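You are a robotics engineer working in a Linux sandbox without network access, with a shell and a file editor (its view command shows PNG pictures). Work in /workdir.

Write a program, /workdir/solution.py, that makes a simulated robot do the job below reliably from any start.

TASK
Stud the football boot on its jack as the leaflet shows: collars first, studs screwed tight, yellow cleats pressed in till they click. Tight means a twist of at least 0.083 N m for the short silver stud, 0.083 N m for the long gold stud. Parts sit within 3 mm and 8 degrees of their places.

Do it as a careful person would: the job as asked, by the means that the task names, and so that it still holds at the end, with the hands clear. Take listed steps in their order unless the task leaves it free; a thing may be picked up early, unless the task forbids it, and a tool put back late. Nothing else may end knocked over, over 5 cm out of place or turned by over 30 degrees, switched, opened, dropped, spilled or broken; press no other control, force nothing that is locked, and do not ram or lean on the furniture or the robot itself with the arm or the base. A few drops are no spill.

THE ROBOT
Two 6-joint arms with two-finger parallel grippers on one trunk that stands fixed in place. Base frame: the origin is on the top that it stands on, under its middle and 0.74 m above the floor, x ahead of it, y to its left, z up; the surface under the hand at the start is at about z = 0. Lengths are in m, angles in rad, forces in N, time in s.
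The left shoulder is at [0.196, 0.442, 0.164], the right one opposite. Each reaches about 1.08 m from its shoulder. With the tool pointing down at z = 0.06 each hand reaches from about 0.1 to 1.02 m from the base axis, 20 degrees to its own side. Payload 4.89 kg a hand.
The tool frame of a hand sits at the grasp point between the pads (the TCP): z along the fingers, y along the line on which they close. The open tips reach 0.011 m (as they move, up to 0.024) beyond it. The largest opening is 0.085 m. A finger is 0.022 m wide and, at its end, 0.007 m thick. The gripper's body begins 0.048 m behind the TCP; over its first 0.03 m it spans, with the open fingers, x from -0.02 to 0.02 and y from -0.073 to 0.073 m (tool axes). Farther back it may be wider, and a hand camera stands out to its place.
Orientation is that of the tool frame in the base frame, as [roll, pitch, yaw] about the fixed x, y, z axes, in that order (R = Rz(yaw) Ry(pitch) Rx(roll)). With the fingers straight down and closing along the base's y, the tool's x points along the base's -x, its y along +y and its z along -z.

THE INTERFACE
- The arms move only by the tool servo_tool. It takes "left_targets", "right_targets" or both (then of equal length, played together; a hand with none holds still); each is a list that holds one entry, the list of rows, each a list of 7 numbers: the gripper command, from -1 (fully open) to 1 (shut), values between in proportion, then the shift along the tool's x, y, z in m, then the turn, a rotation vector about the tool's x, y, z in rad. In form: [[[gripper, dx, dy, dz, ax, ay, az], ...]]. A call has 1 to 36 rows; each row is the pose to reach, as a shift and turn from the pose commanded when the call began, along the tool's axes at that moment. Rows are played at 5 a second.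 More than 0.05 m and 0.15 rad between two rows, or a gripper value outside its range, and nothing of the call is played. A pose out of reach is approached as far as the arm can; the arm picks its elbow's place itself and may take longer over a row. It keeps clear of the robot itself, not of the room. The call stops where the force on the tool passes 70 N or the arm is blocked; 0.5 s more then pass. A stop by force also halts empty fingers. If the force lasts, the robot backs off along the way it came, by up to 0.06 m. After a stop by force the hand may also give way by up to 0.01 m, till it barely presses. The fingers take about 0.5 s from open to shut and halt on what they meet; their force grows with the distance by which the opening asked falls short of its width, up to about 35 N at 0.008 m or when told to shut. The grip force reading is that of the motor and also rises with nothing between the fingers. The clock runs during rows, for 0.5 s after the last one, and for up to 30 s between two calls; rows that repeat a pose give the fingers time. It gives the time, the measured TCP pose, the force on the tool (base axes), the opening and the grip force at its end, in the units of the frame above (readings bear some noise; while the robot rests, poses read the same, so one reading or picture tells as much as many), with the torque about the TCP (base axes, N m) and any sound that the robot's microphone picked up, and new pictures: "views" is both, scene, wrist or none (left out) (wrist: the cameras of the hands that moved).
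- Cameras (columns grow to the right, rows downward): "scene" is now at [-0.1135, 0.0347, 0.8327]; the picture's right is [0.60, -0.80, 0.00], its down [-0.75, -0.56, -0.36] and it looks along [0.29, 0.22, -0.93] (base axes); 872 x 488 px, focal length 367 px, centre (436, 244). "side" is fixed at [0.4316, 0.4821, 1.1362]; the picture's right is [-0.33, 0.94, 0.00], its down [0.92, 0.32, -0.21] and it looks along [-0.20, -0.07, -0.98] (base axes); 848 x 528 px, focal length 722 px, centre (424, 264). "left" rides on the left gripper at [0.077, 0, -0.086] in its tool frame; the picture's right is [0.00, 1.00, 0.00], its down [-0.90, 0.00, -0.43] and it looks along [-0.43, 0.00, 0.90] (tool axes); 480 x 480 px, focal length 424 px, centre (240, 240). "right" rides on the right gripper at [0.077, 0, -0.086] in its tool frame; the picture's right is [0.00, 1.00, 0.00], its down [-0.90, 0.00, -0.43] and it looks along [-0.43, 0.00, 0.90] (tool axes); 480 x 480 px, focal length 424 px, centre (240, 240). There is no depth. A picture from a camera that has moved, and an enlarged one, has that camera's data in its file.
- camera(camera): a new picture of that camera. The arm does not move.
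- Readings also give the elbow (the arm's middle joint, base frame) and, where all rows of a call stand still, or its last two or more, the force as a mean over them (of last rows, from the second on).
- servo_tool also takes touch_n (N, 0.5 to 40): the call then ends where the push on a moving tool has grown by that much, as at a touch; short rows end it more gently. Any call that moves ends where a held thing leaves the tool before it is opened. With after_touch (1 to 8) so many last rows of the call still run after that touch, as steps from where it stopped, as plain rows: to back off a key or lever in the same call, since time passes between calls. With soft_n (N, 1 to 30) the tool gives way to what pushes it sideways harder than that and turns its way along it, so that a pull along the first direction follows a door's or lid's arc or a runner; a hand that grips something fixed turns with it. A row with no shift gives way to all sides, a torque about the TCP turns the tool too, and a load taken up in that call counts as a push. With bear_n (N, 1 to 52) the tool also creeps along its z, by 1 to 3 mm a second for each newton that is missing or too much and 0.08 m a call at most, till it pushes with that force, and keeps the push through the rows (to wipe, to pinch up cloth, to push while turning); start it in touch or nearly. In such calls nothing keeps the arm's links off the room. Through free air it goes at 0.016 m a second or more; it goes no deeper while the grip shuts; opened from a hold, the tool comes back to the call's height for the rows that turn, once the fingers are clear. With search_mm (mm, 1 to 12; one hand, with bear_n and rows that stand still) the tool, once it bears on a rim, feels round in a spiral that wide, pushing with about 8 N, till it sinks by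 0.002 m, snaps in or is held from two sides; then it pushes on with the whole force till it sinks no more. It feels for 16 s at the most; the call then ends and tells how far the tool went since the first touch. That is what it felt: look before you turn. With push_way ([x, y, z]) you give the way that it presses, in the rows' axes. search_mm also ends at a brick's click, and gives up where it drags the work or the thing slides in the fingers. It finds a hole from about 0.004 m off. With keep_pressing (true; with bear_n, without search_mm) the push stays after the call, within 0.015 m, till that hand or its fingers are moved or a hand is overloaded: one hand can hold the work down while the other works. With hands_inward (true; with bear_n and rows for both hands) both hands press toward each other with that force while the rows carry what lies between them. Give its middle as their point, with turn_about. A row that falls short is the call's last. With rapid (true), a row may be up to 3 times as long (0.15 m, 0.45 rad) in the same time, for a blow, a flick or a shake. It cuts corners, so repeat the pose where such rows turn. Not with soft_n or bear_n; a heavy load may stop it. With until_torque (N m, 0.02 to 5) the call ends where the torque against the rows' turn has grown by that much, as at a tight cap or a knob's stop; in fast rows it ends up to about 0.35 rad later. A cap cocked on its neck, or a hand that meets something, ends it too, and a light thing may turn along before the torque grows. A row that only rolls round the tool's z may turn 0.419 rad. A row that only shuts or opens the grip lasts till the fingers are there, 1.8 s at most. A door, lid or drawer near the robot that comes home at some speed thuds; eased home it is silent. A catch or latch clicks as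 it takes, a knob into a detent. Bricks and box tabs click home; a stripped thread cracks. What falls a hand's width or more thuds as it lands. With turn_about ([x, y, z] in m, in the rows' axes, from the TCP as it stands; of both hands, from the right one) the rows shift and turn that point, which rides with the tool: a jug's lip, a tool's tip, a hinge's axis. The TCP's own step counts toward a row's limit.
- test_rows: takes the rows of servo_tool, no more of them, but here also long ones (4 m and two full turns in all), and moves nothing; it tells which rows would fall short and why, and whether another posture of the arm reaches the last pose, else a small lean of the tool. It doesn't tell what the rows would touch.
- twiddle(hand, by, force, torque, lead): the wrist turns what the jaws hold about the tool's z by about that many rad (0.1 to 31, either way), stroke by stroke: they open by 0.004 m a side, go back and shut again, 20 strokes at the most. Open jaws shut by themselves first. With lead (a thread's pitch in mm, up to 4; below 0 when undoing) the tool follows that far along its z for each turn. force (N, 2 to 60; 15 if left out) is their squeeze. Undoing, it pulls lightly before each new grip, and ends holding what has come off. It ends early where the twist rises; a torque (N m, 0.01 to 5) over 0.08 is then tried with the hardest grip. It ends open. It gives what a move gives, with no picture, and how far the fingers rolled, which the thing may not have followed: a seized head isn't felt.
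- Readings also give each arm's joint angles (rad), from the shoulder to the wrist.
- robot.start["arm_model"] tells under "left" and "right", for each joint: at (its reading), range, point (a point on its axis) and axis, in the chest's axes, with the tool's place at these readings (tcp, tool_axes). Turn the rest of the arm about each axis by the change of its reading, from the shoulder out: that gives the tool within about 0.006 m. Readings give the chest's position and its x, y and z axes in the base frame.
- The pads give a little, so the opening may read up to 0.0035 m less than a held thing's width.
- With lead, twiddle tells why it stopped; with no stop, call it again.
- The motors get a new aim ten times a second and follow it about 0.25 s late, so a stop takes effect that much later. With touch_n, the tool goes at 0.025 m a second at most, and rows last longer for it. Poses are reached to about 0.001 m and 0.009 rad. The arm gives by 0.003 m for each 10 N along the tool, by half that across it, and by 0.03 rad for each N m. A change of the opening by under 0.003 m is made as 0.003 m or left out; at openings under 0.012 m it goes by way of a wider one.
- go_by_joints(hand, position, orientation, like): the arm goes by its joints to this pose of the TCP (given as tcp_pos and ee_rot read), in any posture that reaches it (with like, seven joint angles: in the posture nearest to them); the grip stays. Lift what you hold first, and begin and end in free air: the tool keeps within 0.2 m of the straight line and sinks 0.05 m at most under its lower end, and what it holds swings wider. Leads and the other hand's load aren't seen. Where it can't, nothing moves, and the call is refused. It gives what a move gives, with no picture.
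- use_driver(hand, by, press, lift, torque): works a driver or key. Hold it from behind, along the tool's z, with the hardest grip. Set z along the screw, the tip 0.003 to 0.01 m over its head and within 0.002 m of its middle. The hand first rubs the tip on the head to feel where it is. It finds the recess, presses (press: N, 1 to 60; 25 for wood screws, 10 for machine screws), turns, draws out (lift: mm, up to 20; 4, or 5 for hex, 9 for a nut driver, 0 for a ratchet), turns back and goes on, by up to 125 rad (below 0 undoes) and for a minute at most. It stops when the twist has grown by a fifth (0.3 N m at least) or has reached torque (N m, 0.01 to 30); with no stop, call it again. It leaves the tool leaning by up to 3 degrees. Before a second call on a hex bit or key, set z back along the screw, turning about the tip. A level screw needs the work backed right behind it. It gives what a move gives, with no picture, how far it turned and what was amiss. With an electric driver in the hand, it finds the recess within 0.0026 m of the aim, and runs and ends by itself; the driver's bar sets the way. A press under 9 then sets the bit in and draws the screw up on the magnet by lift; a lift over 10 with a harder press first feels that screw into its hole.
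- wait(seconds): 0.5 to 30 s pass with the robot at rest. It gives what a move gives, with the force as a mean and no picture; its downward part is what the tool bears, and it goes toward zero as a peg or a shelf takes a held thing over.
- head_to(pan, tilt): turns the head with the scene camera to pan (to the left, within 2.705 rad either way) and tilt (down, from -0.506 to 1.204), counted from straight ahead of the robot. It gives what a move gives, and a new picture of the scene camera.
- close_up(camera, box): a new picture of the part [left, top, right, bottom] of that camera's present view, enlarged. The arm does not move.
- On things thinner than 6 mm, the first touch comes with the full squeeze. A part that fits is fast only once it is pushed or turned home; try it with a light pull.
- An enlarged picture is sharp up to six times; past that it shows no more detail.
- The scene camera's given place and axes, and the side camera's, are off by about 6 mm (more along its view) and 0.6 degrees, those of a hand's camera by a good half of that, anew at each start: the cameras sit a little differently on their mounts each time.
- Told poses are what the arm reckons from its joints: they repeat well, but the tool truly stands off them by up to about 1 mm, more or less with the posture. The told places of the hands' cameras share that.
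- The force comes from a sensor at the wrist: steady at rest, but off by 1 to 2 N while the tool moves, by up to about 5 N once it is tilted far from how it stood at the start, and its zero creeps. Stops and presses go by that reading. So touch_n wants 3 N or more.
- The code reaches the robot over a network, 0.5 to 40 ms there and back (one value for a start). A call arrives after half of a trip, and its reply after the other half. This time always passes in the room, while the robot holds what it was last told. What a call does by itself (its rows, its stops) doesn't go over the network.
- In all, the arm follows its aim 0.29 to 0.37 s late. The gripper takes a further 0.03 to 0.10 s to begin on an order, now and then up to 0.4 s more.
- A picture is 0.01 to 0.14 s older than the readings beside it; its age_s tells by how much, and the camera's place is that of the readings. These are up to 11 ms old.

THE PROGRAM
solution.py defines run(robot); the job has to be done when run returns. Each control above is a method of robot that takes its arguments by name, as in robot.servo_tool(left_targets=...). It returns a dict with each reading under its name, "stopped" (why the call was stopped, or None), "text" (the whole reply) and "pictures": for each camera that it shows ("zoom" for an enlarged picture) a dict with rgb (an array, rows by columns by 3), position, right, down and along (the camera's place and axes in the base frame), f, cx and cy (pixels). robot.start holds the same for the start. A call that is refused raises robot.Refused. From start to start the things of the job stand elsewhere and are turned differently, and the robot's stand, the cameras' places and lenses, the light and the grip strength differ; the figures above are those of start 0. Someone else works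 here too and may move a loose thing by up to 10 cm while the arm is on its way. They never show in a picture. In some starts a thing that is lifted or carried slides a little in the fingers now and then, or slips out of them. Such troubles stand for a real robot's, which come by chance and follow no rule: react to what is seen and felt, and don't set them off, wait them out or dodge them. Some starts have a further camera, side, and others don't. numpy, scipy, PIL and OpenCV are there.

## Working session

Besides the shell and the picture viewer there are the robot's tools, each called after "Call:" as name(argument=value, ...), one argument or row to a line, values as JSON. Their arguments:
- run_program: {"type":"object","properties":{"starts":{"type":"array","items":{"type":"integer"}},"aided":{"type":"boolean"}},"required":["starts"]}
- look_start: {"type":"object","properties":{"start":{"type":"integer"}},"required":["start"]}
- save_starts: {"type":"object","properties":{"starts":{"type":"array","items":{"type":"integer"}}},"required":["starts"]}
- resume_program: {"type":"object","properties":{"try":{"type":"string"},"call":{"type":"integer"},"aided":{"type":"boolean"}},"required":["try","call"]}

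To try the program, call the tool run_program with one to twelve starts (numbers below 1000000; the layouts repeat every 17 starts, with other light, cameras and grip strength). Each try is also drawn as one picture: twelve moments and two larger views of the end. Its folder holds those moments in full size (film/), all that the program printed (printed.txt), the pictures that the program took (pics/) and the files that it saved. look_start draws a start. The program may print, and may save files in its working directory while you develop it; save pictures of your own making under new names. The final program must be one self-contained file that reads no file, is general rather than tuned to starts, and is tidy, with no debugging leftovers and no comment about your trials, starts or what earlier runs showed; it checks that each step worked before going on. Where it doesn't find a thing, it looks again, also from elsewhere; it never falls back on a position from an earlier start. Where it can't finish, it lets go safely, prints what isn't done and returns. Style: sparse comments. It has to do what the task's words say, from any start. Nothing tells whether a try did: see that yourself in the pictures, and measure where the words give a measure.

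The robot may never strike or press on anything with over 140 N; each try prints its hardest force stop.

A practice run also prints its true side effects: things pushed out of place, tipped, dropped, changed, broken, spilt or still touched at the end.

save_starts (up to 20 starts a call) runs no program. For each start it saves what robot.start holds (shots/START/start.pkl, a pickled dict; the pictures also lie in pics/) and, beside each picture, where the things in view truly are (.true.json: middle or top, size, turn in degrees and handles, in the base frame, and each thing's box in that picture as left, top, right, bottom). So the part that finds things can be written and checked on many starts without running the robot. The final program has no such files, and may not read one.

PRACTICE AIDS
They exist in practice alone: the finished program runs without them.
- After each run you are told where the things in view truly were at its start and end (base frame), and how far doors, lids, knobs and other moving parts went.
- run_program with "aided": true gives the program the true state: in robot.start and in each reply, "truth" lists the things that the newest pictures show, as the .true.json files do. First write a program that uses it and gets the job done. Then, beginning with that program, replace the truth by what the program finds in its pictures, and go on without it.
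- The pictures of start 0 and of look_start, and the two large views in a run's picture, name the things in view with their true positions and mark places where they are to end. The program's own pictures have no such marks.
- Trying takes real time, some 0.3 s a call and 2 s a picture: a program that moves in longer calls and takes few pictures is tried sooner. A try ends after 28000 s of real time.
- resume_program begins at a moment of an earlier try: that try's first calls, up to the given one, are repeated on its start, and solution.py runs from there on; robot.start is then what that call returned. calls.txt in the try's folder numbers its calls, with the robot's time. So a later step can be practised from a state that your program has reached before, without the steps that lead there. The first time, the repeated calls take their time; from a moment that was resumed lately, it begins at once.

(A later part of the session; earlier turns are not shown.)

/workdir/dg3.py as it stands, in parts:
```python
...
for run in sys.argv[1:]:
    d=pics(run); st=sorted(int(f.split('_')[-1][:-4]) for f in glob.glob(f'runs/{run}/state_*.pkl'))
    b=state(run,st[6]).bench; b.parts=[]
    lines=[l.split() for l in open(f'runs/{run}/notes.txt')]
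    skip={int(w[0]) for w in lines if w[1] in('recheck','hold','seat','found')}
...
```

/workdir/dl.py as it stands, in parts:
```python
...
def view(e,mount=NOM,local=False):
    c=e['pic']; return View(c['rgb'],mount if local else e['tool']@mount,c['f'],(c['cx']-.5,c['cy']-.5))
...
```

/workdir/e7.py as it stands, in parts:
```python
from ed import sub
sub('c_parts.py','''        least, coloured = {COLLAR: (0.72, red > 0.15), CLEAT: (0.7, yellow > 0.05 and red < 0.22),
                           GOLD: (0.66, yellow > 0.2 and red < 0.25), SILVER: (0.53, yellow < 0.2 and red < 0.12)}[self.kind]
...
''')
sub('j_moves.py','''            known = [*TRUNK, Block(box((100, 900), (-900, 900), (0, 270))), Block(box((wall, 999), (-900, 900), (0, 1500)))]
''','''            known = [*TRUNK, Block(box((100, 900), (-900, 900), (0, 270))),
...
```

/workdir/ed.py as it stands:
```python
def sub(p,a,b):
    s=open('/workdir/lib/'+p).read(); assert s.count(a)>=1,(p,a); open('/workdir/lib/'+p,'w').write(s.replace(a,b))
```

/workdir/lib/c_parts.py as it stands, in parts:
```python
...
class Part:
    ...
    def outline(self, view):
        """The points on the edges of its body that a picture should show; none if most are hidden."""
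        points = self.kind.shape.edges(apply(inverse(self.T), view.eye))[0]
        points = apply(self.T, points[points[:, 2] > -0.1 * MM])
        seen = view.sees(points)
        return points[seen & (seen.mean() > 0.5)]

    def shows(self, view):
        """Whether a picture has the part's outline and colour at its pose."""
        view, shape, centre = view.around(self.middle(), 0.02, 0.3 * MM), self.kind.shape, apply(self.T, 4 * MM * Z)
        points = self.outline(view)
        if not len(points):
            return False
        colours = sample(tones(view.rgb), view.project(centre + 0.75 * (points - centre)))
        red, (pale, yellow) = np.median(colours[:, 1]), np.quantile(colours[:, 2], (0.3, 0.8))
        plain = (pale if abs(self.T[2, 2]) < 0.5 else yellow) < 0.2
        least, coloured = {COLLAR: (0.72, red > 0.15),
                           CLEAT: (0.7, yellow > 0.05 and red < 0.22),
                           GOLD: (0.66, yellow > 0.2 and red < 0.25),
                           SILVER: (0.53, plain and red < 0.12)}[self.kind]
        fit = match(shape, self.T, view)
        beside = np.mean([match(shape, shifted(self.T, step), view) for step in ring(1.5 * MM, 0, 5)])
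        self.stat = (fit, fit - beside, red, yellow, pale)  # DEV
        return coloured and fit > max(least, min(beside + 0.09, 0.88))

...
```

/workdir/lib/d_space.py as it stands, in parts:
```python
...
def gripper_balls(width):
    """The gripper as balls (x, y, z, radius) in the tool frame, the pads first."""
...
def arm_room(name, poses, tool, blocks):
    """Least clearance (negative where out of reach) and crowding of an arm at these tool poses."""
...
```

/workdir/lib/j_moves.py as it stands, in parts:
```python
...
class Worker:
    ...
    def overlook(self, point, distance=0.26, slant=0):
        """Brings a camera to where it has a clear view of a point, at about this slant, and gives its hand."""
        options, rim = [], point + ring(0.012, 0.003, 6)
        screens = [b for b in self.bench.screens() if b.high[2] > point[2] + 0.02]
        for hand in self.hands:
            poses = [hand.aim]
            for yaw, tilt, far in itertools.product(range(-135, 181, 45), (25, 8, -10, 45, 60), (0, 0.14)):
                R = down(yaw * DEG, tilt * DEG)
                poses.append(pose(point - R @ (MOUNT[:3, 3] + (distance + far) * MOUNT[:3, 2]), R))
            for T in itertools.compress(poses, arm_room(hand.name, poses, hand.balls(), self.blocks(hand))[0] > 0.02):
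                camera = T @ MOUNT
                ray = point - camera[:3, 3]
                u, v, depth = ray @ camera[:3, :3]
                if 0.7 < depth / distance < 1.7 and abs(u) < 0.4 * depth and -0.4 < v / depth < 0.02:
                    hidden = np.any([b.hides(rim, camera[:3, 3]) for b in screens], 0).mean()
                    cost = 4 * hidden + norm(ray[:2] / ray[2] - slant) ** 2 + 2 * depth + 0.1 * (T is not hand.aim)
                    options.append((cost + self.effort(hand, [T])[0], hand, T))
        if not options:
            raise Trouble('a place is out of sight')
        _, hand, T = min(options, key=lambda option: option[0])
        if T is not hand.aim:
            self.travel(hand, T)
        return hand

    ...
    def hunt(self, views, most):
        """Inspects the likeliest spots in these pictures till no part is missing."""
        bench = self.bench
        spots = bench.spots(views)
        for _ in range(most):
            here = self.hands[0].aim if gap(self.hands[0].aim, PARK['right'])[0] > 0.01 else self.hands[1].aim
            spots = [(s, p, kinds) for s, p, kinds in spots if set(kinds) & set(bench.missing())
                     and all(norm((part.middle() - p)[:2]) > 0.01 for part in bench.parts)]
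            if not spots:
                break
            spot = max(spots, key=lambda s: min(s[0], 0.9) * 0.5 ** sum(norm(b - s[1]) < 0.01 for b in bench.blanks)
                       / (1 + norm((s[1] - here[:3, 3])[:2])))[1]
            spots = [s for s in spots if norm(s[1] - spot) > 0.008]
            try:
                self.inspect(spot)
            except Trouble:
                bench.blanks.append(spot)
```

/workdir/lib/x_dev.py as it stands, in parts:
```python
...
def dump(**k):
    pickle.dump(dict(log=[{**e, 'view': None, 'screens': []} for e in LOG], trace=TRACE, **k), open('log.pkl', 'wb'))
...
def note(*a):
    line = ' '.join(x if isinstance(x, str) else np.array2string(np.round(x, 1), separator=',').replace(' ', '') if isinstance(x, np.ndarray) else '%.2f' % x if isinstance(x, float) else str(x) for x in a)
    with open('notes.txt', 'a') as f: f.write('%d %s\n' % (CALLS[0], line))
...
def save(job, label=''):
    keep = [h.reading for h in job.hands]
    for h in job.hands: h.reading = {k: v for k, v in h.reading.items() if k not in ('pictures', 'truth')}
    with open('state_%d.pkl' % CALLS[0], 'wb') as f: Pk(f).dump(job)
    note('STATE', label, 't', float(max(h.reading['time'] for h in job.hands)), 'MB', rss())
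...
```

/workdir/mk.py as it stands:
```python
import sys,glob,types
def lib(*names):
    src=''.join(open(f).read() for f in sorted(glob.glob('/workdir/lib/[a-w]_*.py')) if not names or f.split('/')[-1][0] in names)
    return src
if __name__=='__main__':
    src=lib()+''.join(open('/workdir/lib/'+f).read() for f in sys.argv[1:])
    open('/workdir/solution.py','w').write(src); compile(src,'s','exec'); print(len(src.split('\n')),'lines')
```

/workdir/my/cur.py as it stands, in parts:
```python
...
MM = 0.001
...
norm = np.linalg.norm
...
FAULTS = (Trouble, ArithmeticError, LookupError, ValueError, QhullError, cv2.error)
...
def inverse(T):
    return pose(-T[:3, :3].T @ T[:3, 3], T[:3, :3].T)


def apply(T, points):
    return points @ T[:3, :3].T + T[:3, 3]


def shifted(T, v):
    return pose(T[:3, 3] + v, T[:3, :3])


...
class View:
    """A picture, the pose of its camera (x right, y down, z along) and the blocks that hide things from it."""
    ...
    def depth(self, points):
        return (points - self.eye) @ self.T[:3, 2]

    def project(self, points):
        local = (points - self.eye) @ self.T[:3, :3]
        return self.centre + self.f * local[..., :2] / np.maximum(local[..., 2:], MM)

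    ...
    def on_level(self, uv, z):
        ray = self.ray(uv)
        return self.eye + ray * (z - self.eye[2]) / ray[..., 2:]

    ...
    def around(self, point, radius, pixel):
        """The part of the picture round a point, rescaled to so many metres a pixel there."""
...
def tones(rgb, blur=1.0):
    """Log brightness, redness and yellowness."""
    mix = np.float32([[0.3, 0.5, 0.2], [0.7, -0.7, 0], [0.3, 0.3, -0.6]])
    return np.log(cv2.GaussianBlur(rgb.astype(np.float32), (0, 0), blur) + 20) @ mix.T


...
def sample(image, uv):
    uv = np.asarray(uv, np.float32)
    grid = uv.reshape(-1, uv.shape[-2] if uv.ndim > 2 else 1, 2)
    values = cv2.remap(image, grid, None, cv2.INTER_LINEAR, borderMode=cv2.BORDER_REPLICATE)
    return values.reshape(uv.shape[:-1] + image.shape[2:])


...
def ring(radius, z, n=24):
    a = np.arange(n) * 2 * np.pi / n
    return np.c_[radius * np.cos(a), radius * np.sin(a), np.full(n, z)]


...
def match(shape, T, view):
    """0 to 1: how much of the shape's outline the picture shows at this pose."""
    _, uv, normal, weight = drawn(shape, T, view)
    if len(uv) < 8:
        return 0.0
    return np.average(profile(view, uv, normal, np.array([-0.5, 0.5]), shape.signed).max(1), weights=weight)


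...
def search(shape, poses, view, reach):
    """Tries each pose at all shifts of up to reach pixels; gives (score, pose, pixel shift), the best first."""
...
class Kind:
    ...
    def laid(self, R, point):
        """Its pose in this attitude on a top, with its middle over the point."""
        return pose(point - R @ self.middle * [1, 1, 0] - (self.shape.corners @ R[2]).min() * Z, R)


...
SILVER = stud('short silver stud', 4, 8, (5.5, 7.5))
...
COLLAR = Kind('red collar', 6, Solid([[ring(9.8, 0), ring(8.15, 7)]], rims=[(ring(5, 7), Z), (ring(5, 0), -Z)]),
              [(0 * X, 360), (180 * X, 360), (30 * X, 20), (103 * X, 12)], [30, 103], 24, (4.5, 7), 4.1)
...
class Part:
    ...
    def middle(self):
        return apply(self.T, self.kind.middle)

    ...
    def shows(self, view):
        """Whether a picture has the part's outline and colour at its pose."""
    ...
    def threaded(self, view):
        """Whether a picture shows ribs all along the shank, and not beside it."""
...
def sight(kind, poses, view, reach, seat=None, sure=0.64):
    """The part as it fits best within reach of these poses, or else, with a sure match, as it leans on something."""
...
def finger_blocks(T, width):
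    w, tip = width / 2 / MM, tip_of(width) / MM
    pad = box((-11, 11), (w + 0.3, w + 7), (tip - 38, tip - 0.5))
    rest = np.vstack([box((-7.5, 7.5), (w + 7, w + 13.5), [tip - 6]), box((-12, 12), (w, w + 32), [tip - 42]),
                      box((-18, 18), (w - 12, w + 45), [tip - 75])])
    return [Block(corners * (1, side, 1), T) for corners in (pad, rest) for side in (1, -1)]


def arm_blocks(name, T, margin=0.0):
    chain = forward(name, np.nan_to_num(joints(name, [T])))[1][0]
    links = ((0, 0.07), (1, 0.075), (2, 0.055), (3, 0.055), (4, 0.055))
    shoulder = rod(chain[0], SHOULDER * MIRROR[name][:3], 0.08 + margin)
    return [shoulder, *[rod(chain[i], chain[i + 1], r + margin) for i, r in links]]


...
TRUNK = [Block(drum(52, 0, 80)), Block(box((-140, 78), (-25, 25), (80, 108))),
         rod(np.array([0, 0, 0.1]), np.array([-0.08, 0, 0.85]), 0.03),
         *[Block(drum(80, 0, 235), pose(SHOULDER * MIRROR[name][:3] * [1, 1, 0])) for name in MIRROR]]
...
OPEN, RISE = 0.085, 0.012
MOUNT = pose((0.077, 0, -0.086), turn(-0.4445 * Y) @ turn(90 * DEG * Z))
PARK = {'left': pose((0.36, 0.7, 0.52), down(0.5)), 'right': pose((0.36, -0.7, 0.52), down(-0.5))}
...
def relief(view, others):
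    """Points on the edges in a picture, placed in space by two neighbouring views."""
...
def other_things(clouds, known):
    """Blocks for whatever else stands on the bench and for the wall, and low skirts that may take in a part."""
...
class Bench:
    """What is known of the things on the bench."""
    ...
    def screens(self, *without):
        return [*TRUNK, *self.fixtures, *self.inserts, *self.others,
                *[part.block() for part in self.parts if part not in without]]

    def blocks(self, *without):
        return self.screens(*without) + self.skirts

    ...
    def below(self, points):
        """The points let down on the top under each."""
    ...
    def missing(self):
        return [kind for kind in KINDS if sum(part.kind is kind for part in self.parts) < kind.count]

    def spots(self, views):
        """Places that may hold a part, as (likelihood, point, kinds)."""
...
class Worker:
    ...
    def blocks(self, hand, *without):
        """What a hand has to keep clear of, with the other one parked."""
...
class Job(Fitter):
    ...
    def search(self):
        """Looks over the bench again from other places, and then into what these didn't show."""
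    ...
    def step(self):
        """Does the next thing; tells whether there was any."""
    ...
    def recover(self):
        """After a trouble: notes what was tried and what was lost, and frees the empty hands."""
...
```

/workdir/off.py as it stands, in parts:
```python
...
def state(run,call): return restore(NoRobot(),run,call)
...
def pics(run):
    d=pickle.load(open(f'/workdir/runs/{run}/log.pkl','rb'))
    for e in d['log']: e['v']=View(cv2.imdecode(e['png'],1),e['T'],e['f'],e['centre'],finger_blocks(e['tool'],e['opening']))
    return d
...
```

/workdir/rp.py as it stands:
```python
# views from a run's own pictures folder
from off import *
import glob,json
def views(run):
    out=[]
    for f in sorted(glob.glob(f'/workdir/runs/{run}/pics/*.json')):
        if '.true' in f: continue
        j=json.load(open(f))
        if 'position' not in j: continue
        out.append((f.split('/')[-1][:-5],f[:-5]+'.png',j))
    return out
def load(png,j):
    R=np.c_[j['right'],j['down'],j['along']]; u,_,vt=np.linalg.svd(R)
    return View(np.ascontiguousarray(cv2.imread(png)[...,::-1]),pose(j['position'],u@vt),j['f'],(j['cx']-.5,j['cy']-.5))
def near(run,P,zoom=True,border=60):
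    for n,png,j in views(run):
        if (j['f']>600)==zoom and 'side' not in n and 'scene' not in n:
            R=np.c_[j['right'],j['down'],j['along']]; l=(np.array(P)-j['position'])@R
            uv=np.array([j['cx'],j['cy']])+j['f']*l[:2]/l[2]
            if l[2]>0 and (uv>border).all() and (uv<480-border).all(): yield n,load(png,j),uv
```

```bash
cd /workdir && cat > dg.py <<'EOF'
from rp import *
job=state('044_start125',93); b=job.bench; 
P=np.array([.239,.127,.006])
A=sorted([(int(n.split('_')[0]),n,png,j) for n,png,j in views('043_start125') if 'scene' not in n and 'side' not in n])
M={h.name:h.mount for h in job.hands}
def wide(n,png,j):
    v=load(png,j); T=v.T@inverse(MOUNT); name=n.split('_')[1]; o='left' if name=='right' else 'right'
    return View(v.rgb,T@M[name],v.f,v.centre,[*finger_blocks(T,OPEN),*arm_blocks(name,T),*arm_blocks(o,PARK[o]),*TRUNK])
vs=[wide(n,png,j) for k,n,png,j in A if 0<k<72 and 'zoom' not in n]
print(len(vs))
clouds=[relief(vs[i],vs[i+1:i+3]) for i in range(0,len(vs),3)]
o,s=other_things(clouds,[*TRUNK,*b.fixtures])
for L in (o,s,b.others,b.skirts): print([(type(k).__name__,(k.low/MM).round().astype(int).tolist(),(k.high/MM).round().astype(int).tolist()) for k in L]); print()
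b.parts=[p for p in b.parts if p.kind is COLLAR]
for lo,hi in ((555,578),(670,700),(790,815),(925,950)):
    W=[wide(n,png,j) for k,n,png,j in A if lo<k<hi and 'zoom' not in n]
    S=[s for s in sorted(b.spots(W),key=lambda s:-s[0]) if SILVER in s[2]]
    print(len(W),[(i,round(s[0],2),(s[1]/MM).round().tolist()) for i,s in enumerate(S) if norm(s[1]-P)<.025],[round(s[0],2) for s in S[:30]])
EOF
python3 dg.py
```

```text
24
[('Block', [485, -587, -3], [685, -312, 270]), ('Block', [488, -1, -3], [690, 437, 271]), ('Block', [690, -1500, 0], [990, 1500, 1500]), ('Heap', [318, -282, -5], [372, -230, 43]), ('Heap', [400, -409, -5], [445, -355, 68])]

[('Heap', [297, -310, -2], [399, -211, 40]), ('Heap', [317, -545, -2], [353, -503, 27]), ('Heap', [320, -402, -2], [349, -359, 26]), ('Heap', [403, -406, -2], [442, -358, 65])]

[('Block', [483, -587, -3], [685, -311, 273]), ('Block', [484, -1, -3], [690, 438, 269]), ('Block', [690, -1500, 0], [990, 1500, 1500]), ('Heap', [315, -283, -5], [369, -223, 46]), ('Heap', [396, -402, -5], [438, -360, 70]), ('Block', [130, -1460, 0], [1000, -460, 280]), ('Block', [130, 860, 0], [1000, 1860, 280])]

[('Heap', [300, -310, -2], [394, -201, 43]), ('Heap', [319, -401, -2], [344, -359, 28]), ('Heap', [399, -399, -2], [435, -363, 67])]

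7 [(1, np.float32(1.07), [240.0, 127.0, 6.0])] [np.float32(1.34), np.float32(1.07), np.float32(1.01), np.float32(0.84), np.float32(0.83), np.float32(0.78), np.float32(0.75), np.float32(0.74), np.float32(0.73), np.float32(0.72), np.float32(0.7), np.float32(0.7), np.float32(0.69), np.float32(0.69), np.float32(0.68), np.float32(0.68), np.float32(0.66), np.float32(0.65), np.float32(0.63), np.float32(0.61), np.float32(0.53), np.float32(0.5), np.float32(0.48), np.float32(0.47), np.float32(0.47), np.float32(0.46), np.float32(0.45), np.float32(0.45), np.float32(0.45), np.float32(0.45)]
8 [(3, np.float32(0.9), [240.0, 127.0, 6.0])] [np.float32(1.26), np.float32(1.17), np.float32(0.98), np.float32(0.9), np.float32(0.8), np.float32(0.8), np.float32(0.76), np.float32(0.73), np.float32(0.72), np.float32(0.7), np.float32(0.69), np.float32(0.68), np.float32(0.68), np.float32(0.66), np.float32(0.66), np.float32(0.64), np.float32(0.62), np.float32(0.61), np.float32(0.6), np.float32(0.6), np.float32(0.54), np.float32(0.52), np.float32(0.5), np.float32(0.47), np.float32(0.47), np.float32(0.47), np.float32(0.47), np.float32(0.46), np.float32(0.46), np.float32(0.46)]
8 [(1, np.float32(1.08), [240.0, 126.0, 6.0])] [np.float32(1.33), np.float32(1.08), np.float32(1.05), np.float32(0.89), np.float32(0.8), np.float32(0.79), np.float32(0.77), np.float32(0.74), np.float32(0.73), np.float32(0.72), np.float32(0.71), np.float32(0.69), np.float32(0.69), np.float32(0.68), np.float32(0.67), np.float32(0.66), np.float32(0.66), np.float32(0.64), np.float32(0.61), np.float32(0.52), np.float32(0.51), np.float32(0.5), np.float32(0.5), np.float32(0.5), np.float32(0.49), np.float32(0.48), np.float32(0.46), np.float32(0.46), np.float32(0.44), np.float32(0.44)]
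8 [(1, np.float32(1.15), [239.0, 126.0, 6.0])] [np.float32(1.4), np.float32(1.15), np.float32(0.96), np.float32(0.94), np.float32(0.78), np.float32(0.77), np.float32(0.73), np.float32(0.73), np.float32(0.72), np.float32(0.71), np.float32(0.69), np.float32(0.69), np.float32(0.69), np.float32(0.68), np.float32(0.66), np.float32(0.64), np.float32(0.63), np.float32(0.62), np.float32(0.6), np.float32(0.54), np.float32(0.52), np.float32(0.5), np.float32(0.5), np.float32(0.49), np.float32(0.49), np.float32(0.48), np.float32(0.48), np.float32(0.48), np.float32(0.47), np.float32(0.47)]
```

```bash
cd /workdir && nproc; free -g | head -2; ls -d runs/*/log.pkl | awk -F/ '{print $2}' | tr '\n' ' '; df -h /workdir | tail -1
```

```text
2
               total        used        free      shared  buff/cache   available
Mem:               3           0           3           0           0           3
003_start4 004_start4 005_start4 007_start4 009_start4 011_start12 011_start15 011_start2 011_start5 012_start13 013_start9 014_start0 014_start10 014_start11 015_start0 015_start1 015_start2 015_start3 015_start4 015_start5 015_start6 015_start7 015_start8 016_start10 016_start11 016_start12 016_start13 016_start14 016_start15 016_start16 016_start9 018_start0 018_start12 018_start14 018_start9 019_start0 019_start14 019_start4 020_start0 020_start14 020_start4 021_start0 021_start10 021_start4 021_start7 022_start4 023_start17 023_start18 023_start19 023_start20 023_start21 023_start22 024_start23 024_start24 024_start25 024_start26 024_start27 024_start28 024_start29 024_start30 024_start31 024_start32 024_start33 024_start37 026_start34 026_start35 026_start36 026_start38 026_start39 026_start48 027_start36 028_start36 029_start36 030_start36 031_start40 031_start41 031_start42 031_start43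 031_start44 031_start45 031_start46 031_start47 031_start49 031_start50 031_start51 031_start52 032_start41 033_start41 034_start54 034_start55 034_start56 034_start57 034_start58 034_start59 034_start60 034_start61 034_start62 034_start63 034_start65 035_start53 036_start64 036_start66 036_start67 036_start68 036_start69 036_start70 036_start71 036_start82 037_start72 037_start73 037_start74 037_start75 037_start76 037_start77 038_start75 041_start111 041_start112 041_start113 041_start114 041_start115 041_start116 042_start116 042_start117 042_start118 042_start119 042_start120 042_start121 044_start125 044_start127 /dev/vda        252G   15G   67G  18% /
```

```bash
cd /workdir && cat > dg4.py <<'EOF'
# lying-silver guess on all close looks; the nearest true thing beside it
from off import *
import glob,sys,re
for run in sys.argv[1:]:
    d=pics(run); st=sorted(int(f.split('_')[-1][:-4]) for f in glob.glob(f'runs/{run}/state_*.pkl'))
    try: b=state(run,st[3]).bench; b.parts=[]
    except Exception as ex: print(run,'skip',ex); continue
    lines=[l.split() for l in open(f'runs/{run}/notes.txt')]
    skip={int(w[0]) for w in lines if w[1] in('hold','seat') or w[1] in('recheck','found') and w[2]!='short'}
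    for e in d['log']:
        if e['box'] is None or e['truth'] is None or e['call']<45 or e['call'] in skip or e['opening']<.001 and e['call']<70: continue
        v=e['v']; v.screens+=b.screens(); c=np.array([240.,240])
        for z in (.124,.022,.014,.006):
            spot=v.on_level(c,z)
            if abs(b.below(spot)[2]+.006-z)<.003: break
        if z>.1 and v.depth(spot)<.2: continue
        kind=SILVER
        p=sight(kind,[kind.laid(R,b.below(spot)) for R in kind.rests if abs(R[2,2])<.5],v,.011,None,.77)
        sh=p.shows(v)
        T=min([(norm(np.array(t['centre'])-p.middle()),t['name'],t['tilt']) for t in e['truth'] if 'centre' in t] or [(1,'',0)])
        if hasattr(p,'stat'): print(run,e['call'],int(sh),int(p.threaded(v)),*np.round(p.stat,2),round(T[0]*1000),T[1].replace(' ','_'),T[2],flush=True)
EOF
R=$(ls -d runs/03[1467]_*/log.pkl runs/041*/log.pkl runs/044*/log.pkl | awk -F/ '{print $2}'); 
(OMP_NUM_THREADS=1 timeout 560 python3 dg4.py $(echo "$R" | awk 'NR%2') > my/n1.txt 2>&1 &
OMP_NUM_THREADS=1 timeout 560 python3 dg4.py $(echo "$R" | awk 'NR%2==0') > my/n2.txt 2>&1; wait); cat my/n1.txt my/n2.txt | wc -l; cat my/n1.txt my/n2.txt | awk '{print $1}' | sort -u | wc -l; tail -2 my/n1.txt
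```

```text
2335
45
044_start127 532 0 0 0.47 0.07 -0.02 0.02 -0.01 8 short_silver_stud 0
044_start127 660 0 0 0.46 0.1 -0.03 0.01 -0.03 7 short_silver_stud 0
```

```bash
cd /workdir && cat > dg.py <<'EOF'
import numpy as np
R=[l.split() for f in ('my/n1.txt','my/n2.txt') for l in open(f)]
R=[r for r in R if len(r)==12]
pos=[r for r in R if 'silver' in r[10] and int(r[9])<=3 and r[11]!='None' and 60<float(r[11])<120]
neg=[r for r in R if r not in pos]
print(len(pos),len(neg))
f=np.array([[float(x) for x in r[2:9]] for r in pos])
print('pos: shows',f[:,0].mean(),'threaded',f[:,1].mean(),'fit quantiles',np.quantile(f[:,2],[0,.005,.01,.03,.1,.5]),'peak',np.quantile(f[:,3],[0,.01,.03,.1,.5]))
for r in pos:
    if r[2]=='0' or r[3]=='0': print('P',*r)
for r in sorted(neg,key=lambda r:-float(r[4])):
    if r[3]=='1' and float(r[4])>.38 and float(r[5])>.09 and float(r[6])<.12 and float(r[8])<.2: print('N',*r)
EOF
python3 dg.py
```

```text
862 1415
pos: shows 0.9976798143851509 threaded 0.8607888631090487 fit quantiles [0.46   0.54   0.5461 0.5783 0.61   0.67  ] peak [0.09 0.16 0.18 0.2  0.26]
P 031_start40 277 1 0 0.66 0.26 0.0 0.06 0.01 1 short_silver_stud 90
P 031_start42 173 1 0 0.68 0.26 0.01 0.05 0.01 1 short_silver_stud 90
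P 031_start42 298 1 0 0.73 0.3 0.03 0.08 0.04 1 short_silver_stud 90
P 031_start44 167 1 0 0.71 0.33 -0.02 0.05 0.01 1 short_silver_stud 90
P 031_start44 183 1 0 0.71 0.28 -0.03 -0.0 -0.02 1 short_silver_stud 90
P 031_start44 260 1 0 0.7 0.28 -0.01 0.05 0.01 1 short_silver_stud 90
P 031_start46 173 1 0 0.71 0.28 -0.0 0.05 0.04 1 short_silver_stud 90
P 031_start46 253 1 0 0.66 0.25 0.01 0.1 0.06 1 short_silver_stud 90
P 031_start46 268 1 0 0.7 0.27 -0.0 0.06 0.04 1 short_silver_stud 90
P 031_start46 284 1 0 0.65 0.27 0.01 0.09 0.06 1 short_silver_stud 90
P 031_start49 172 1 0 0.7 0.27 -0.01 0.05 0.01 1 short_silver_stud 90
P 031_start49 275 1 0 0.71 0.28 0.01 0.08 0.04 1 short_silver_stud 90
P 031_start49 305 1 0 0.68 0.26 0.01 0.08 0.04 1 short_silver_stud 90
P 031_start49 336 1 0 0.73 0.3 0.02 0.09 0.01 1 short_silver_stud 90
P 034_start54 145 1 0 0.72 0.27 -0.05 0.0 -0.02 1 short_silver_stud 90
P 034_start54 317 1 0 0.69 0.27 -0.04 0.02 -0.01 1 short_silver_stud 90
P 034_start54 378 1 0 0.73 0.3 -0.02 0.06 0.05 1 short_silver_stud 90
P 034_start56 241 1 0 0.67 0.28 -0.02 0.03 -0.01 1 short_silver_stud 90
P 034_start56 303 1 0 0.65 0.26 -0.02 0.03 -0.01 1 short_silver_stud 90
P 034_start56 370 1 0 0.64 0.24 -0.04 0.01 -0.01 1 short_silver_stud 90
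P 034_start58 215 1 0 0.68 0.26 -0.03 0.04 0.0 1 short_silver_stud 90
P 034_start58 243 1 0 0.7 0.3 -0.02 0.06 0.02 1 short_silver_stud 90
P 034_start58 295 1 0 0.75 0.29 -0.02 0.07 0.03 1 short_silver_stud 90
P 034_start58 513 1 0 0.76 0.29 -0.02 0.07 0.03 1 short_silver_stud 90
P 034_start58 526 1 0 0.66 0.25 -0.01 0.06 0.05 1 short_silver_stud 90
P 034_start58 541 1 0 0.7 0.29 -0.02 0.06 0.02 1 short_silver_stud 90
P 034_start60 106 1 0 0.7 0.28 0.01 0.09 0.06 1 short_silver_stud 90
P 034_start60 213 1 0 0.72 0.28 -0.0 0.05 0.01 1 short_silver_stud 90
P 034_start60 241 1 0 0.73 0.31 0.01 0.09 0.04 1 short_silver_stud 90
P 034_start60 257 1 0 0.67 0.22 -0.03 0.04 0.01 1 short_silver_stud 90
P 034_start62 257 1 0 0.66 0.24 -0.01 0.05 0.01 0 short_silver_stud 90
P 034_start62 1127 1 0 0.66 0.24 -0.01 0.07 0.02 1 short_silver_stud 90
P 034_start62 1140 1 0 0.71 0.27 -0.02 0.04 0.02 1 short_silver_stud 90
P 036_start66 165 1 0 0.72 0.27 -0.02 0.04 0.01 1 short_silver_stud 90
P 036_start66 194 1 0 0.73 0.29 -0.01 0.06 0.01 1 short_silver_stud 90
P 036_start66 303 1 0 0.66 0.26 -0.01 0.08 0.04 0 short_silver_stud 90
P 036_start68 168 1 0 0.7 0.26 -0.01 0.02 -0.0 1 short_silver_stud 90
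P 036_start68 244 1 0 0.57 0.24 -0.01 0.05 0.02 1 short_silver_stud 90
P 036_start68 288 1 0 0.75 0.31 0.0 0.05 0.01 1 short_silver_stud 90
P 036_start70 319 1 0 0.54 0.19 -0.0 0.03 0.01 3 short_silver_stud 90
P 036_start70 1072 1 0 0.71 0.3 -0.01 0.06 0.05 1 short_silver_stud 90
P 036_start70 1309 1 0 0.7 0.27 -0.04 0.02 -0.01 1 short_silver_stud 90
P 036_start82 148 1 0 0.72 0.27 -0.03 0.03 -0.01 1 short_silver_stud 90
P 037_start73 227 1 0 0.69 0.29 0.04 0.1 0.07 1 short_silver_stud 90
P 037_start73 271 1 0 0.67 0.28 0.04 0.11 0.06 1 short_silver_stud 90
P 037_start73 1059 1 0 0.72 0.28 0.0 0.05 0.02 1 short_silver_stud 90
P 037_start75 207 1 0 0.67 0.27 -0.01 0.08 0.05 1 short_silver_stud 90
P 037_start77 224 1 0 0.73 0.28 -0.05 -0.02 -0.06 1 short_silver_stud 90
P 037_start77 269 1 0 0.72 0.22 -0.04 0.0 -0.02 1 short_silver_stud 90
P 041_start112 245 1 0 0.69 0.28 0.02 0.09 0.05 2 short_silver_stud 90
P 041_start114 116 1 0 0.74 0.28 -0.08 -0.02 -0.06 1 short_silver_stud 90
P 041_start114 263 1 0 0.68 0.25 -0.06 -0.01 -0.03 1 short_silver_stud 90
P 041_start114 278 1 0 0.67 0.28 -0.04 0.03 -0.01 1 short_silver_stud 90
P 041_start116 145 1 0 0.64 0.29 -0.01 0.07 0.04 1 short_silver_stud 90
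P 041_start116 319 1 0 0.68 0.25 -0.02 0.04 -0.0 0 short_silver_stud 90
P 041_start116 625 1 0 0.69 0.26 -0.02 0.03 -0.01 1 short_silver_stud 90
P 044_start127 165 1 0 0.68 0.25 -0.01 0.03 -0.01 1 short_silver_stud 90
P 044_start127 181 1 0 0.73 0.29 -0.01 0.05 0.02 1 short_silver_stud 90
P 044_start127 197 1 0 0.73 0.29 -0.0 0.03 -0.0 1 short_silver_stud 90
P 031_start41 224 1 0 0.67 0.29 0.0 0.09 0.05 1 short_silver_stud 90
P 031_start41 240 1 0 0.71 0.26 -0.01 0.05 0.01 1 short_silver_stud 90
P 031_start41 333 1 0 0.73 0.29 -0.0 0.06 0.03 1 short_silver_stud 90
P 031_start43 125 1 0 0.71 0.3 -0.03 0.02 -0.02 1 short_silver_stud 90
P 031_start43 254 1 0 0.75 0.29 -0.06 -0.02 -0.06 1 short_silver_stud 90
P 031_start43 320 1 0 0.76 0.32 -0.02 0.02 0.01 1 short_silver_stud 90
P 031_start45 162 1 0 0.73 0.24 -0.04 0.03 -0.0 1 short_silver_stud 90
P 031_start45 179 1 0 0.74 0.3 -0.06 -0.0 -0.04 1 short_silver_stud 90
P 031_start45 277 1 0 0.66 0.28 -0.05 0.01 -0.01 1 short_silver_stud 90
P 031_start45 309 1 0 0.65 0.27 -0.05 -0.0 -0.02 1 short_silver_stud 90
P 031_start47 152 1 0 0.69 0.26 -0.05 0.02 -0.01 1 short_silver_stud 90
P 031_start50 210 1 0 0.63 0.23 0.03 0.12 0.11 1 short_silver_stud 90
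P 031_start50 224 1 0 0.72 0.29 -0.0 0.06 0.01 1 short_silver_stud 90
P 031_start50 309 1 0 0.68 0.29 0.01 0.11 0.07 1 short_silver_stud 90
P 031_start50 323 1 0 0.66 0.27 0.01 0.09 0.06 1 short_silver_stud 90
P 031_start50 387 1 0 0.69 0.29 0.03 0.11 0.07 1 short_silver_stud 90
P 031_start52 240 1 0 0.67 0.3 -0.05 0.0 -0.05 1 short_silver_stud 90
P 031_start52 254 1 0 0.7 0.28 -0.05 0.0 -0.04 1 short_silver_stud 90
P 031_start52 286 1 0 0.72 0.29 -0.05 0.0 -0.01 1 short_silver_stud 90
P 031_start52 316 1 0 0.7 0.28 -0.05 0.0 -0.04 1 short_silver_stud 90
P 034_start55 180 1 0 0.7 0.27 -0.03 0.03 -0.0 1 short_silver_stud 90
P 034_start55 265 1 0 0.67 0.25 -0.02 0.03 0.0 1 short_silver_stud 90
P 034_start55 295 1 0 0.75 0.31 -0.01 0.06 0.0 1 short_silver_stud 90
P 034_start57 270 1 0 0.72 0.29 0.02 0.1 0.07 1 short_silver_stud 90
P 034_start57 309 1 0 0.75 0.32 0.03 0.13 0.05 1 short_silver_stud 90
P 034_start59 160 0 1 0.47 0.12 0.01 0.07 0.0 3 short_silver_stud 90
P 034_start59 211 1 0 0.68 0.29 0.0 0.07 0.04 1 short_silver_stud 90
P 034_start59 225 1 0 0.65 0.25 -0.01 0.05 -0.0 1 short_silver_stud 90
P 034_start59 240 1 0 0.72 0.26 -0.01 0.07 0.04 1 short_silver_stud 90
P 034_start59 328 1 0 0.65 0.27 0.01 0.09 0.03 1 short_silver_stud 90
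P 034_start59 342 1 0 0.71 0.28 -0.01 0.04 0.01 1 short_silver_stud 90
P 034_start59 355 0 1 0.46 0.09 0.01 0.06 0.01 1 short_silver_stud 90
P 034_start61 212 1 0 0.71 0.26 0.1 0.15 0.11 1 short_silver_stud 90
P 034_start61 240 1 0 0.73 0.32 0.09 0.15 0.1 1 short_silver_stud 90
P 034_start61 1081 1 0 0.68 0.26 0.07 0.12 0.08 1 short_silver_stud 90
P 034_start63 235 1 0 0.65 0.24 0.02 0.09 0.05 1 short_silver_stud 90
P 034_start63 263 1 0 0.76 0.26 0.01 0.09 0.01 1 short_silver_stud 90
P 036_start64 177 1 0 0.66 0.27 0.0 0.08 0.04 1 short_silver_stud 90
P 036_start64 289 1 0 0.69 0.27 -0.02 0.03 0.01 1 short_silver_stud 90
P 036_start67 137 1 0 0.67 0.26 -0.0 0.04 -0.0 1 short_silver_stud 90
P 036_start67 244 1 0 0.74 0.31 0.01 0.08 0.01 1 short_silver_stud 90
P 036_start67 580 1 0 0.76 0.32 0.01 0.07 0.02 1 short_silver_stud 90
P 036_start69 128 1 0 0.73 0.31 -0.01 0.07 0.02 1 short_silver_stud 90
P 036_start69 781 1 0 0.66 0.21 -0.01 0.08 0.05 1 short_silver_stud 90
P 036_start69 794 1 0 0.72 0.27 -0.02 0.03 -0.0 1 short_silver_stud 90
P 036_start71 111 1 0 0.66 0.26 0.01 0.11 0.07 1 short_silver_stud 90
P 036_start71 850 1 0 0.7 0.31 0.01 0.11 0.06 1 short_silver_stud 90
P 037_start72 178 1 0 0.69 0.26 -0.01 0.04 0.0 1 short_silver_stud 90
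P 037_start74 206 1 0 0.74 0.29 0.0 0.05 0.01 1 short_silver_stud 90
P 037_start74 249 1 0 0.7 0.27 0.01 0.06 0.03 1 short_silver_stud 90
P 037_start74 363 1 0 0.73 0.31 0.02 0.09 0.02 1 short_silver_stud 90
P 037_start74 570 1 0 0.74 0.3 0.0 0.06 0.01 1 short_silver_stud 90
P 037_start74 1059 1 0 0.7 0.27 0.0 0.06 0.03 1 short_silver_stud 90
P 037_start76 159 1 0 0.66 0.24 -0.0 0.04 -0.0 1 short_silver_stud 90
P 037_start76 182 1 0 0.73 0.27 -0.0 0.07 0.04 1 short_silver_stud 90
P 037_start76 198 1 0 0.72 0.28 0.0 0.05 0.01 1 short_silver_stud 90
P 037_start76 295 1 0 0.72 0.3 0.01 0.07 0.03 1 short_silver_stud 90
P 037_start76 690 1 0 0.65 0.22 0.02 0.07 0.04 1 short_silver_stud 90
P 037_start76 704 1 0 0.66 0.27 0.01 0.07 0.03 2 short_silver_stud 90
P 041_start113 179 1 0 0.7 0.27 -0.01 0.05 0.01 1 short_silver_stud 90
P 041_start113 208 1 0 0.73 0.27 -0.0 0.07 0.03 1 short_silver_stud 90
P 041_start113 302 1 0 0.66 0.23 0.0 0.08 0.03 2 short_silver_stud 90
P 041_start115 262 1 0 0.64 0.25 -0.01 0.04 -0.0 1 short_silver_stud 90
N 041_start116 167 1 1 0.65 0.21 -0.0 0.56 0.06 2 long_gold_stud 90
N 036_start82 191 1 1 0.62 0.19 0.01 0.61 0.01 2 long_gold_stud 90
N 031_start51 127 1 1 0.61 0.2 -0.02 0.58 -0.01 2 long_gold_stud 90
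N 036_start67 74 1 1 0.57 0.11 -0.04 0.09 0.06 52 yellow_cleat 91
N 036_start68 424 0 1 0.51 0.17 0.0 0.05 -0.01 4 short_silver_stud 90
N 036_start71 359 0 1 0.44 0.12 -0.06 0.07 0.02 49 yellow_cleat 0
```

```bash
cd /workdir && cat > dg.py <<'EOF'
from rp import *
job=state('044_start125',93); b=job.bench
A=sorted([(int(n.split('_')[0]),n,png,j) for n,png,j in views('043_start125') if 'scene' not in n and 'side' not in n])
for k,n,png,j in A:
    if 205<k<262:
        v=load(png,j); T=v.T@inverse(MOUNT)
        print(n,(T[:3,3]/MM).round(),T[:3,2].round(2),T[:3,0].round(2),(v.on_level(np.array([240.,240]),.006)/MM).round()[:2],[ (h.name,round(float(arm_room(h.name,[T],gripper_balls(OPEN),job.blocks(h))[0][0])*1000)) for h in job.hands])
EOF
python3 dg.py; cat lib/d_space.py | sed -n 95,203p
```

```text
207_zoom [132. -13. 155.] [ 0.    0.42 -0.91] [-0.    0.91  0.42] [133.  15.] [('right', 30), ('left', 28)]
209_zoom [136. -40. 155.] [ 0.    0.42 -0.91] [-0.    0.91  0.42] [139. -12.] [('right', 30), ('left', 29)]
213_zoom [ -49. -117.  136.] [ 0.5   0.5  -0.71] [0.5  0.5  0.71] [  6. -63.] [('right', 30), ('left', -47)]
215_zoom [-113.  -25.  268.] [ 0.5   0.5  -0.71] [0.5  0.5  0.71] [-25.  62.] [('right', 30), ('left', -61)]
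222_zoom [ 367. -158.   70.] [ 0. -0. -1.] [-0.69  0.72 -0.  ] [ 369. -157.] [('right', 30), ('left', 30)]
234_zoom [301. -84. 171.] [-0.3   0.3  -0.91] [-0.64  0.64  0.42] [284. -64.] [('right', 30), ('left', 30)]
239_zoom [ 322. -107.   56.] [-0.62  0.66 -0.42] [-0.29  0.31  0.91] [271. -52.] [('right', -28), ('left', 22)]
245_zoom [ 406. -102.   96.] [-0.    0.42 -0.91] [-0.   -0.91 -0.42] [405. -19.] [('right', 22), ('left', 30)]
253_zoom [407. -99.  84.] [-0.01  0.41 -0.91] [ 0.01 -0.91 -0.41] [406. -53.] [('right', 25), ('left', 30)]
258_zoom [272.  46.  53.] [ 0.21  0.74 -0.64] [0.17 0.62 0.77] [287. 100.] [('right', 22), ('left', 20)]

def idle_blocks(name, T):
    return arm_blocks(name, T, 0.025) + [Block(box((-60, 110), (-80, 80), (-240, 25)), T, 0.025)]


PAD_BALLS = 40


def gripper_balls(width):
    """The gripper as balls (x, y, z, radius) in the tool frame, the pads first."""
    w, tip = width / 2 / MM, tip_of(width) / MM
    pad = [(x, w + y, tip, 0) for x in (-11, 0, 11) for y in (0, 7)] + [(x, w + 3.5, tip - 8, 0) for x in (-11, 11)]
    pad += [(x, w + 3.5, tip - z, 3.8) for x in (-7.2, 0, 7.2) for z in (3.8, 12, 22, 32)]
    side = [(x, w + 13.5, tip - 6, 0.5) for x in (-7.5, 7.5)]
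    side += [(0, w + 6 + 18 * t, tip - 14 - 35 * t, 8.5) for t in np.linspace(0, 1, 5)]
    side += [(0, (w + 24) * (1 - t) + (56 + 0.2 * w) * t, -26 - 42 * t, 11) for t in np.linspace(0.2, 1, 5)]
    side += [(x, (w + 6) * (1 - t) + 12 * t, tip - 64 - 20 * t, 12) for x in (-8, 8) for t in (0, 1)]
    side += [(0, 27, -78, 22), (-46, 8, -90, 12), (-46, 8, -112, 12), (-55, 17, -80, 2), (18, 17, -106, 16),
             (-18, 17, -106, 16)]
    middle = [(0, 0, -76, 24), (81, 0, -98, 26), (50, 0, -112, 20), (0, 0, -120, 40), (0, 0, -150, 42)]
    flip = np.array([1, -1, 1, 1])
    return np.vstack([pad, pad * flip, side, side * flip, middle]) * MM


# Link, place along it and radius: seven balls for the wrist, nine for the arm and two for the shoulder.
LINK_BALLS = [(5, 0.6, 48), (5, 0, 62), (5, -0.27, 58), (4, 0.5, 50), (4, 0, 62), (4, -0.27, 58), (3, -0.2, 58),
              (3, 0.5, 50), (3, 0, 62), (2, 0.75, 50), (2, 0.5, 50), (2, 0.25, 55), (1, 1, 70), (1, 0, 75),
              (0, 0.75, 65), (0, 0.5, 70), (0, 0.25, 72), (0, 0, 97)]


def arm_balls(name, q, tool):
    """The tool's balls and the arm's, in the base frame, for joint angles (n, 6)."""
    T, chain = forward(name, np.nan_to_num(q))
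    link, share, radius = np.array(LINK_BALLS).T
    link = link.astype(int)
    centres = np.concatenate([tool[:, :3] @ T[:, :3, :3].transpose(0, 2, 1) + T[:, None, :3, 3],
                              chain[:, link] + share[:, None] * (chain[:, link + 1] - chain[:, link])], 1)
    radii = np.broadcast_to(np.r_[tool[:, 3], radius * MM], centres.shape[:2])
    return np.dstack([centres, radii])


TABLE = Block(box((-900, 1500), (-1500, 1500), (-500, 0)))
TRUNK = [Block(drum(52, 0, 80)), Block(box((-140, 78), (-25, 25), (80, 108))),
         rod(np.array([0, 0, 0.1]), np.array([-0.08, 0, 0.85]), 0.03),
         *[Block(drum(80, 0, 235), pose(SHOULDER * MIRROR[name][:3] * [1, 1, 0])) for name in MIRROR]]


def arm_room(name, poses, tool, blocks):
    """Least clearance (negative where out of reach) and crowding of an arm at these tool poses."""
    q = joints(name, poses)
    balls = arm_balls(name, q, tool)
    least, crowding = room(blocks, balls[:, :-2])
    bulk, links = balls[:, np.flatnonzero(tool[:, 3] > 8 * MM), None], balls[:, None, -11:]
    own = (norm(bulk[..., :3] - links[..., :3], axis=-1) - bulk[..., 3] - links[..., 3]).min((1, 2)) + 5 * MM
    free = joint_room(q)
    return (np.where(free > 0, np.minimum(least, own), -1.0),
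            crowding + np.exp(-free.clip(0) / 0.05) + np.exp(-own.clip(0) / 0.01))


def line(A, B, step=0.04, angle=0.13):
    d, a = gap(A, B)
    n = max(1, int(np.ceil(max(d / step, a / angle))))
    return [between(A, B, (i + 1) / n) for i in range(n)]


def swing(name, A, B):
    """Poses from A to B with the joints moving evenly."""
    q = joints(name, [A, B])
    if np.isnan(q).any():
        return line(A, B)
    fine = forward(name, np.linspace(*q, 21))[0]
    d, a = np.max([gap(*pair) for pair in zip(fine, fine[1:])], 0)
    return [*forward(name, np.linspace(*q, int(20 * max(d / 0.044, a / 0.135)) + 2))[0][1:-1], B]


def back(T, distance):
    return T @ pose((0, 0, -distance))


def route(name, start, goal, tool, blocks):
    """A free way out from the start, across, and in to the goal. None if there is none."""
    def slack(poses, ends):
        """0 or more where the room is ample, -1 where it is the least that will do."""
        ample = np.min([c + 0.15 * gap(np.array(poses), end)[0] for end, c in ends], 0).clip(None, 0.02)
        return ((arm_room(name, poses, tool, blocks)[0] - ample) / (0.8 * ample.clip(0) + 2 * MM)).min()

    def exits(T, end):
        found = [(0.0, [T])]
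        for distance, height in itertools.product((0, 0.03, 0.06, 0.11), (0, 0.1, 0.2, 0.3, 0.42)):
            B = back(T, distance)
            if height > B[2, 3] + 0.03 or distance > height:
                up = shifted(B, max(height - B[2, 3], 0) * Z)
                poses = [T, *line(T, B, 0.02), *line(B, up)]
                found.append((slack(poses, [end]), poses))
        return [way for way in found if way[0] > -1]

    ends = list(zip((start, goal), arm_room(name, [start, goal], tool, blocks)[0].clip(-0.1)))
    pairs = [(len(a) + len(b) + gap(a[-1], b[-1])[0] / 0.04, min(s, t), a, b)
             for s, a in exits(start, ends[0]) for t, b in exits(goal, ends[1])]
    best = (-1, None)
    for _, free, a, b in sorted(pairs, key=lambda pair: pair[0]):
        for across in (swing(name, a[-1], b[-1]), line(a[-1], b[-1])) if free > best[0] else ():
            halves = [between(P, Q, 0.5) for P, Q in zip([a[-1], *across], across)]
            least = min(free, slack(across + halves, ends))
            if least > best[0] and not (abs(np.diff(joints(name, [a[-1], *across]), axis=0)) > 0.4).any():
                best = (least, [*a[1:], *across, *b[-2::-1]])
            if best[0] > -0.2:
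                return best[1]
    return best[1]
```

```bash
cd /workdir && cat > e16.py <<'EOF'
from ed import sub
sub('c_parts.py', """        view, shape, centre = view.around(self.middle(), 0.02, 0.3 * MM), self.kind.shape, apply(self.T, 4 * MM * Z)
        points = self.outline(view)
        if not len(points):
            return False
        colours = sample(tones(view.rgb), view.project(centre + 0.75 * (points - centre)))
        red, (pale, yellow) = np.median(colours[:, 1]), np.quantile(colours[:, 2], (0.3, 0.8))
        plain = (pale if abs(self.T[2, 2]) < 0.5 else yellow) < 0.2
""", """        near, shape, centre = view.around(self.middle(), 0.02, 0.3 * MM), self.kind.shape, apply(self.T, 4 * MM * Z)
        points, lying = self.outline(near), abs(self.T[2, 2]) < 0.5
        if not len(points):
            return False
        colours = sample(tones(near.rgb), near.project(centre + 0.75 * (points - centre)))
        red, (pale, yellow) = np.median(colours[:, 1]), np.quantile(colours[:, 2], (0.3, 0.8))
        plain, ribbed = (pale if lying else yellow) < 0.2, lying and self.threaded(view)
""")
sub('c_parts.py', "SILVER: (0.53, plain and red < 0.12)}", "SILVER: (0.47 if ribbed else 0.53, plain and red < 0.12)}")
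sub('c_parts.py', """        fit = match(shape, self.T, view)
        beside = np.mean([match(shape, shifted(self.T, step), view) for step in ring(1.5 * MM, 0, 5)])""",
"""        fit = match(shape, self.T, near)
        beside = np.mean([match(shape, shifted(self.T, step), near) for step in ring(1.5 * MM, 0, 5)])""")
sub('j_moves.py', "min(s[0], 0.9) * 0.5 ** sum(", "min(s[0], 1.1) * 0.7 ** sum(")
sub('j_moves.py', "if 0.7 < depth / distance < 1.7 and abs(u) < 0.4 * depth and -0.4 < v / depth < 0.02:",
    "if 0.7 < depth / distance < 1.7 and abs(u) < 0.4 * depth and -0.4 < v / depth < 0.02 and T[0, 3] > 0.03:")
EOF
python3 e16.py; grep -n "BENCH =" lib/*.py; awk 'length>120 && !/note\(/{print FILENAME": "length}' lib/[a-w]_*.py
cat > dg.py <<'EOF'
from rp import *
A=sorted([(int(n.split('_')[0]),n,png,j) for n,png,j in views('043_start123') if 'scene' not in n and 'side' not in n])
ims=[cv2.resize(load(png,j).rgb,(400,400)) for k,n,png,j in A[-4:] if 1]
e=cv2.imread('runs/043_start123/film/11_2228s.png')[...,::-1]; print(e.shape)
cv2.imwrite('my/a.png',np.hstack(ims[1:])[...,::-1])
EOF
python3 dg.py
```

```text
lib/e_fixtures.py:18:BENCH = ((-0.05, 0.75), (-0.65, 0.75))
(400, 640, 3)
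```

View /workdir/my/a.png

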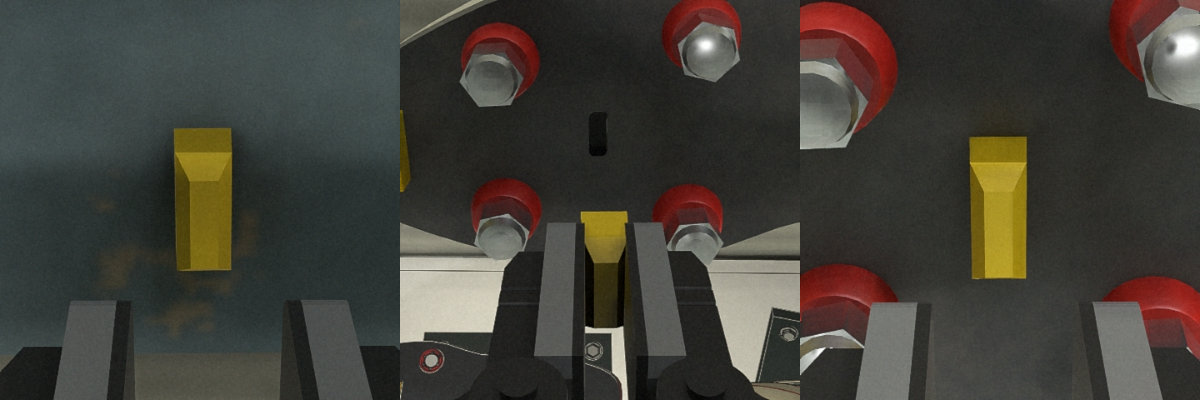

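View /workdir/runs/043_start123/film/11_2228s.png

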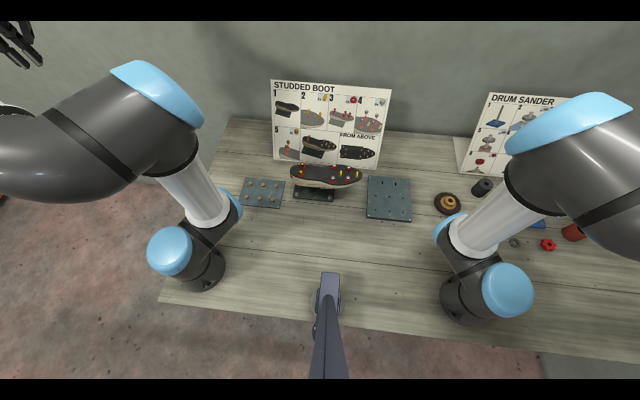

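```bash
cd /workdir && cat > lib/x_miss.py <<'EOF'

_identify = Bench.identify
VICTIM = []
def identify(self, view, spot):
    part = _identify(self, view, spot)
    if part and part.kind is SILVER and (not VICTIM or norm(VICTIM[0] - part.middle()) < 0.01) and len(VICTIM) < 2:
        VICTIM.append(part.middle()); note('SUPPRESSED', part.middle() / MM); return None
    return part
Bench.identify = identify
def run(robot):
    job = Job(robot)
    try:
        while job.bench is None or job.bench.missing() and job.vain_searches < 5:
            save(job)
            try:
                job.step() if job.bench is None else job.search()
            except FAULTS as t:
                note('TROUBLE', str(t)[:90]); job.recover()
        T = [t for t in robot.camera(camera='scene')['truth'] if 'centre' in t]
        print('vain', job.vain_searches, 'missing', len(job.bench.missing()), 'calls', CALLS[0], 'worst', max(min(norm(p.middle() - t['centre']) for p in job.bench.parts) for t in T if any(w in t['name'] for w in ('stud', 'cleat'))).round(4))
    except Exception:
        traceback.print_exc()
    dump()
EOF
python3 mk.py x_dev.py x_miss.py
```

```text
2072 lines
```

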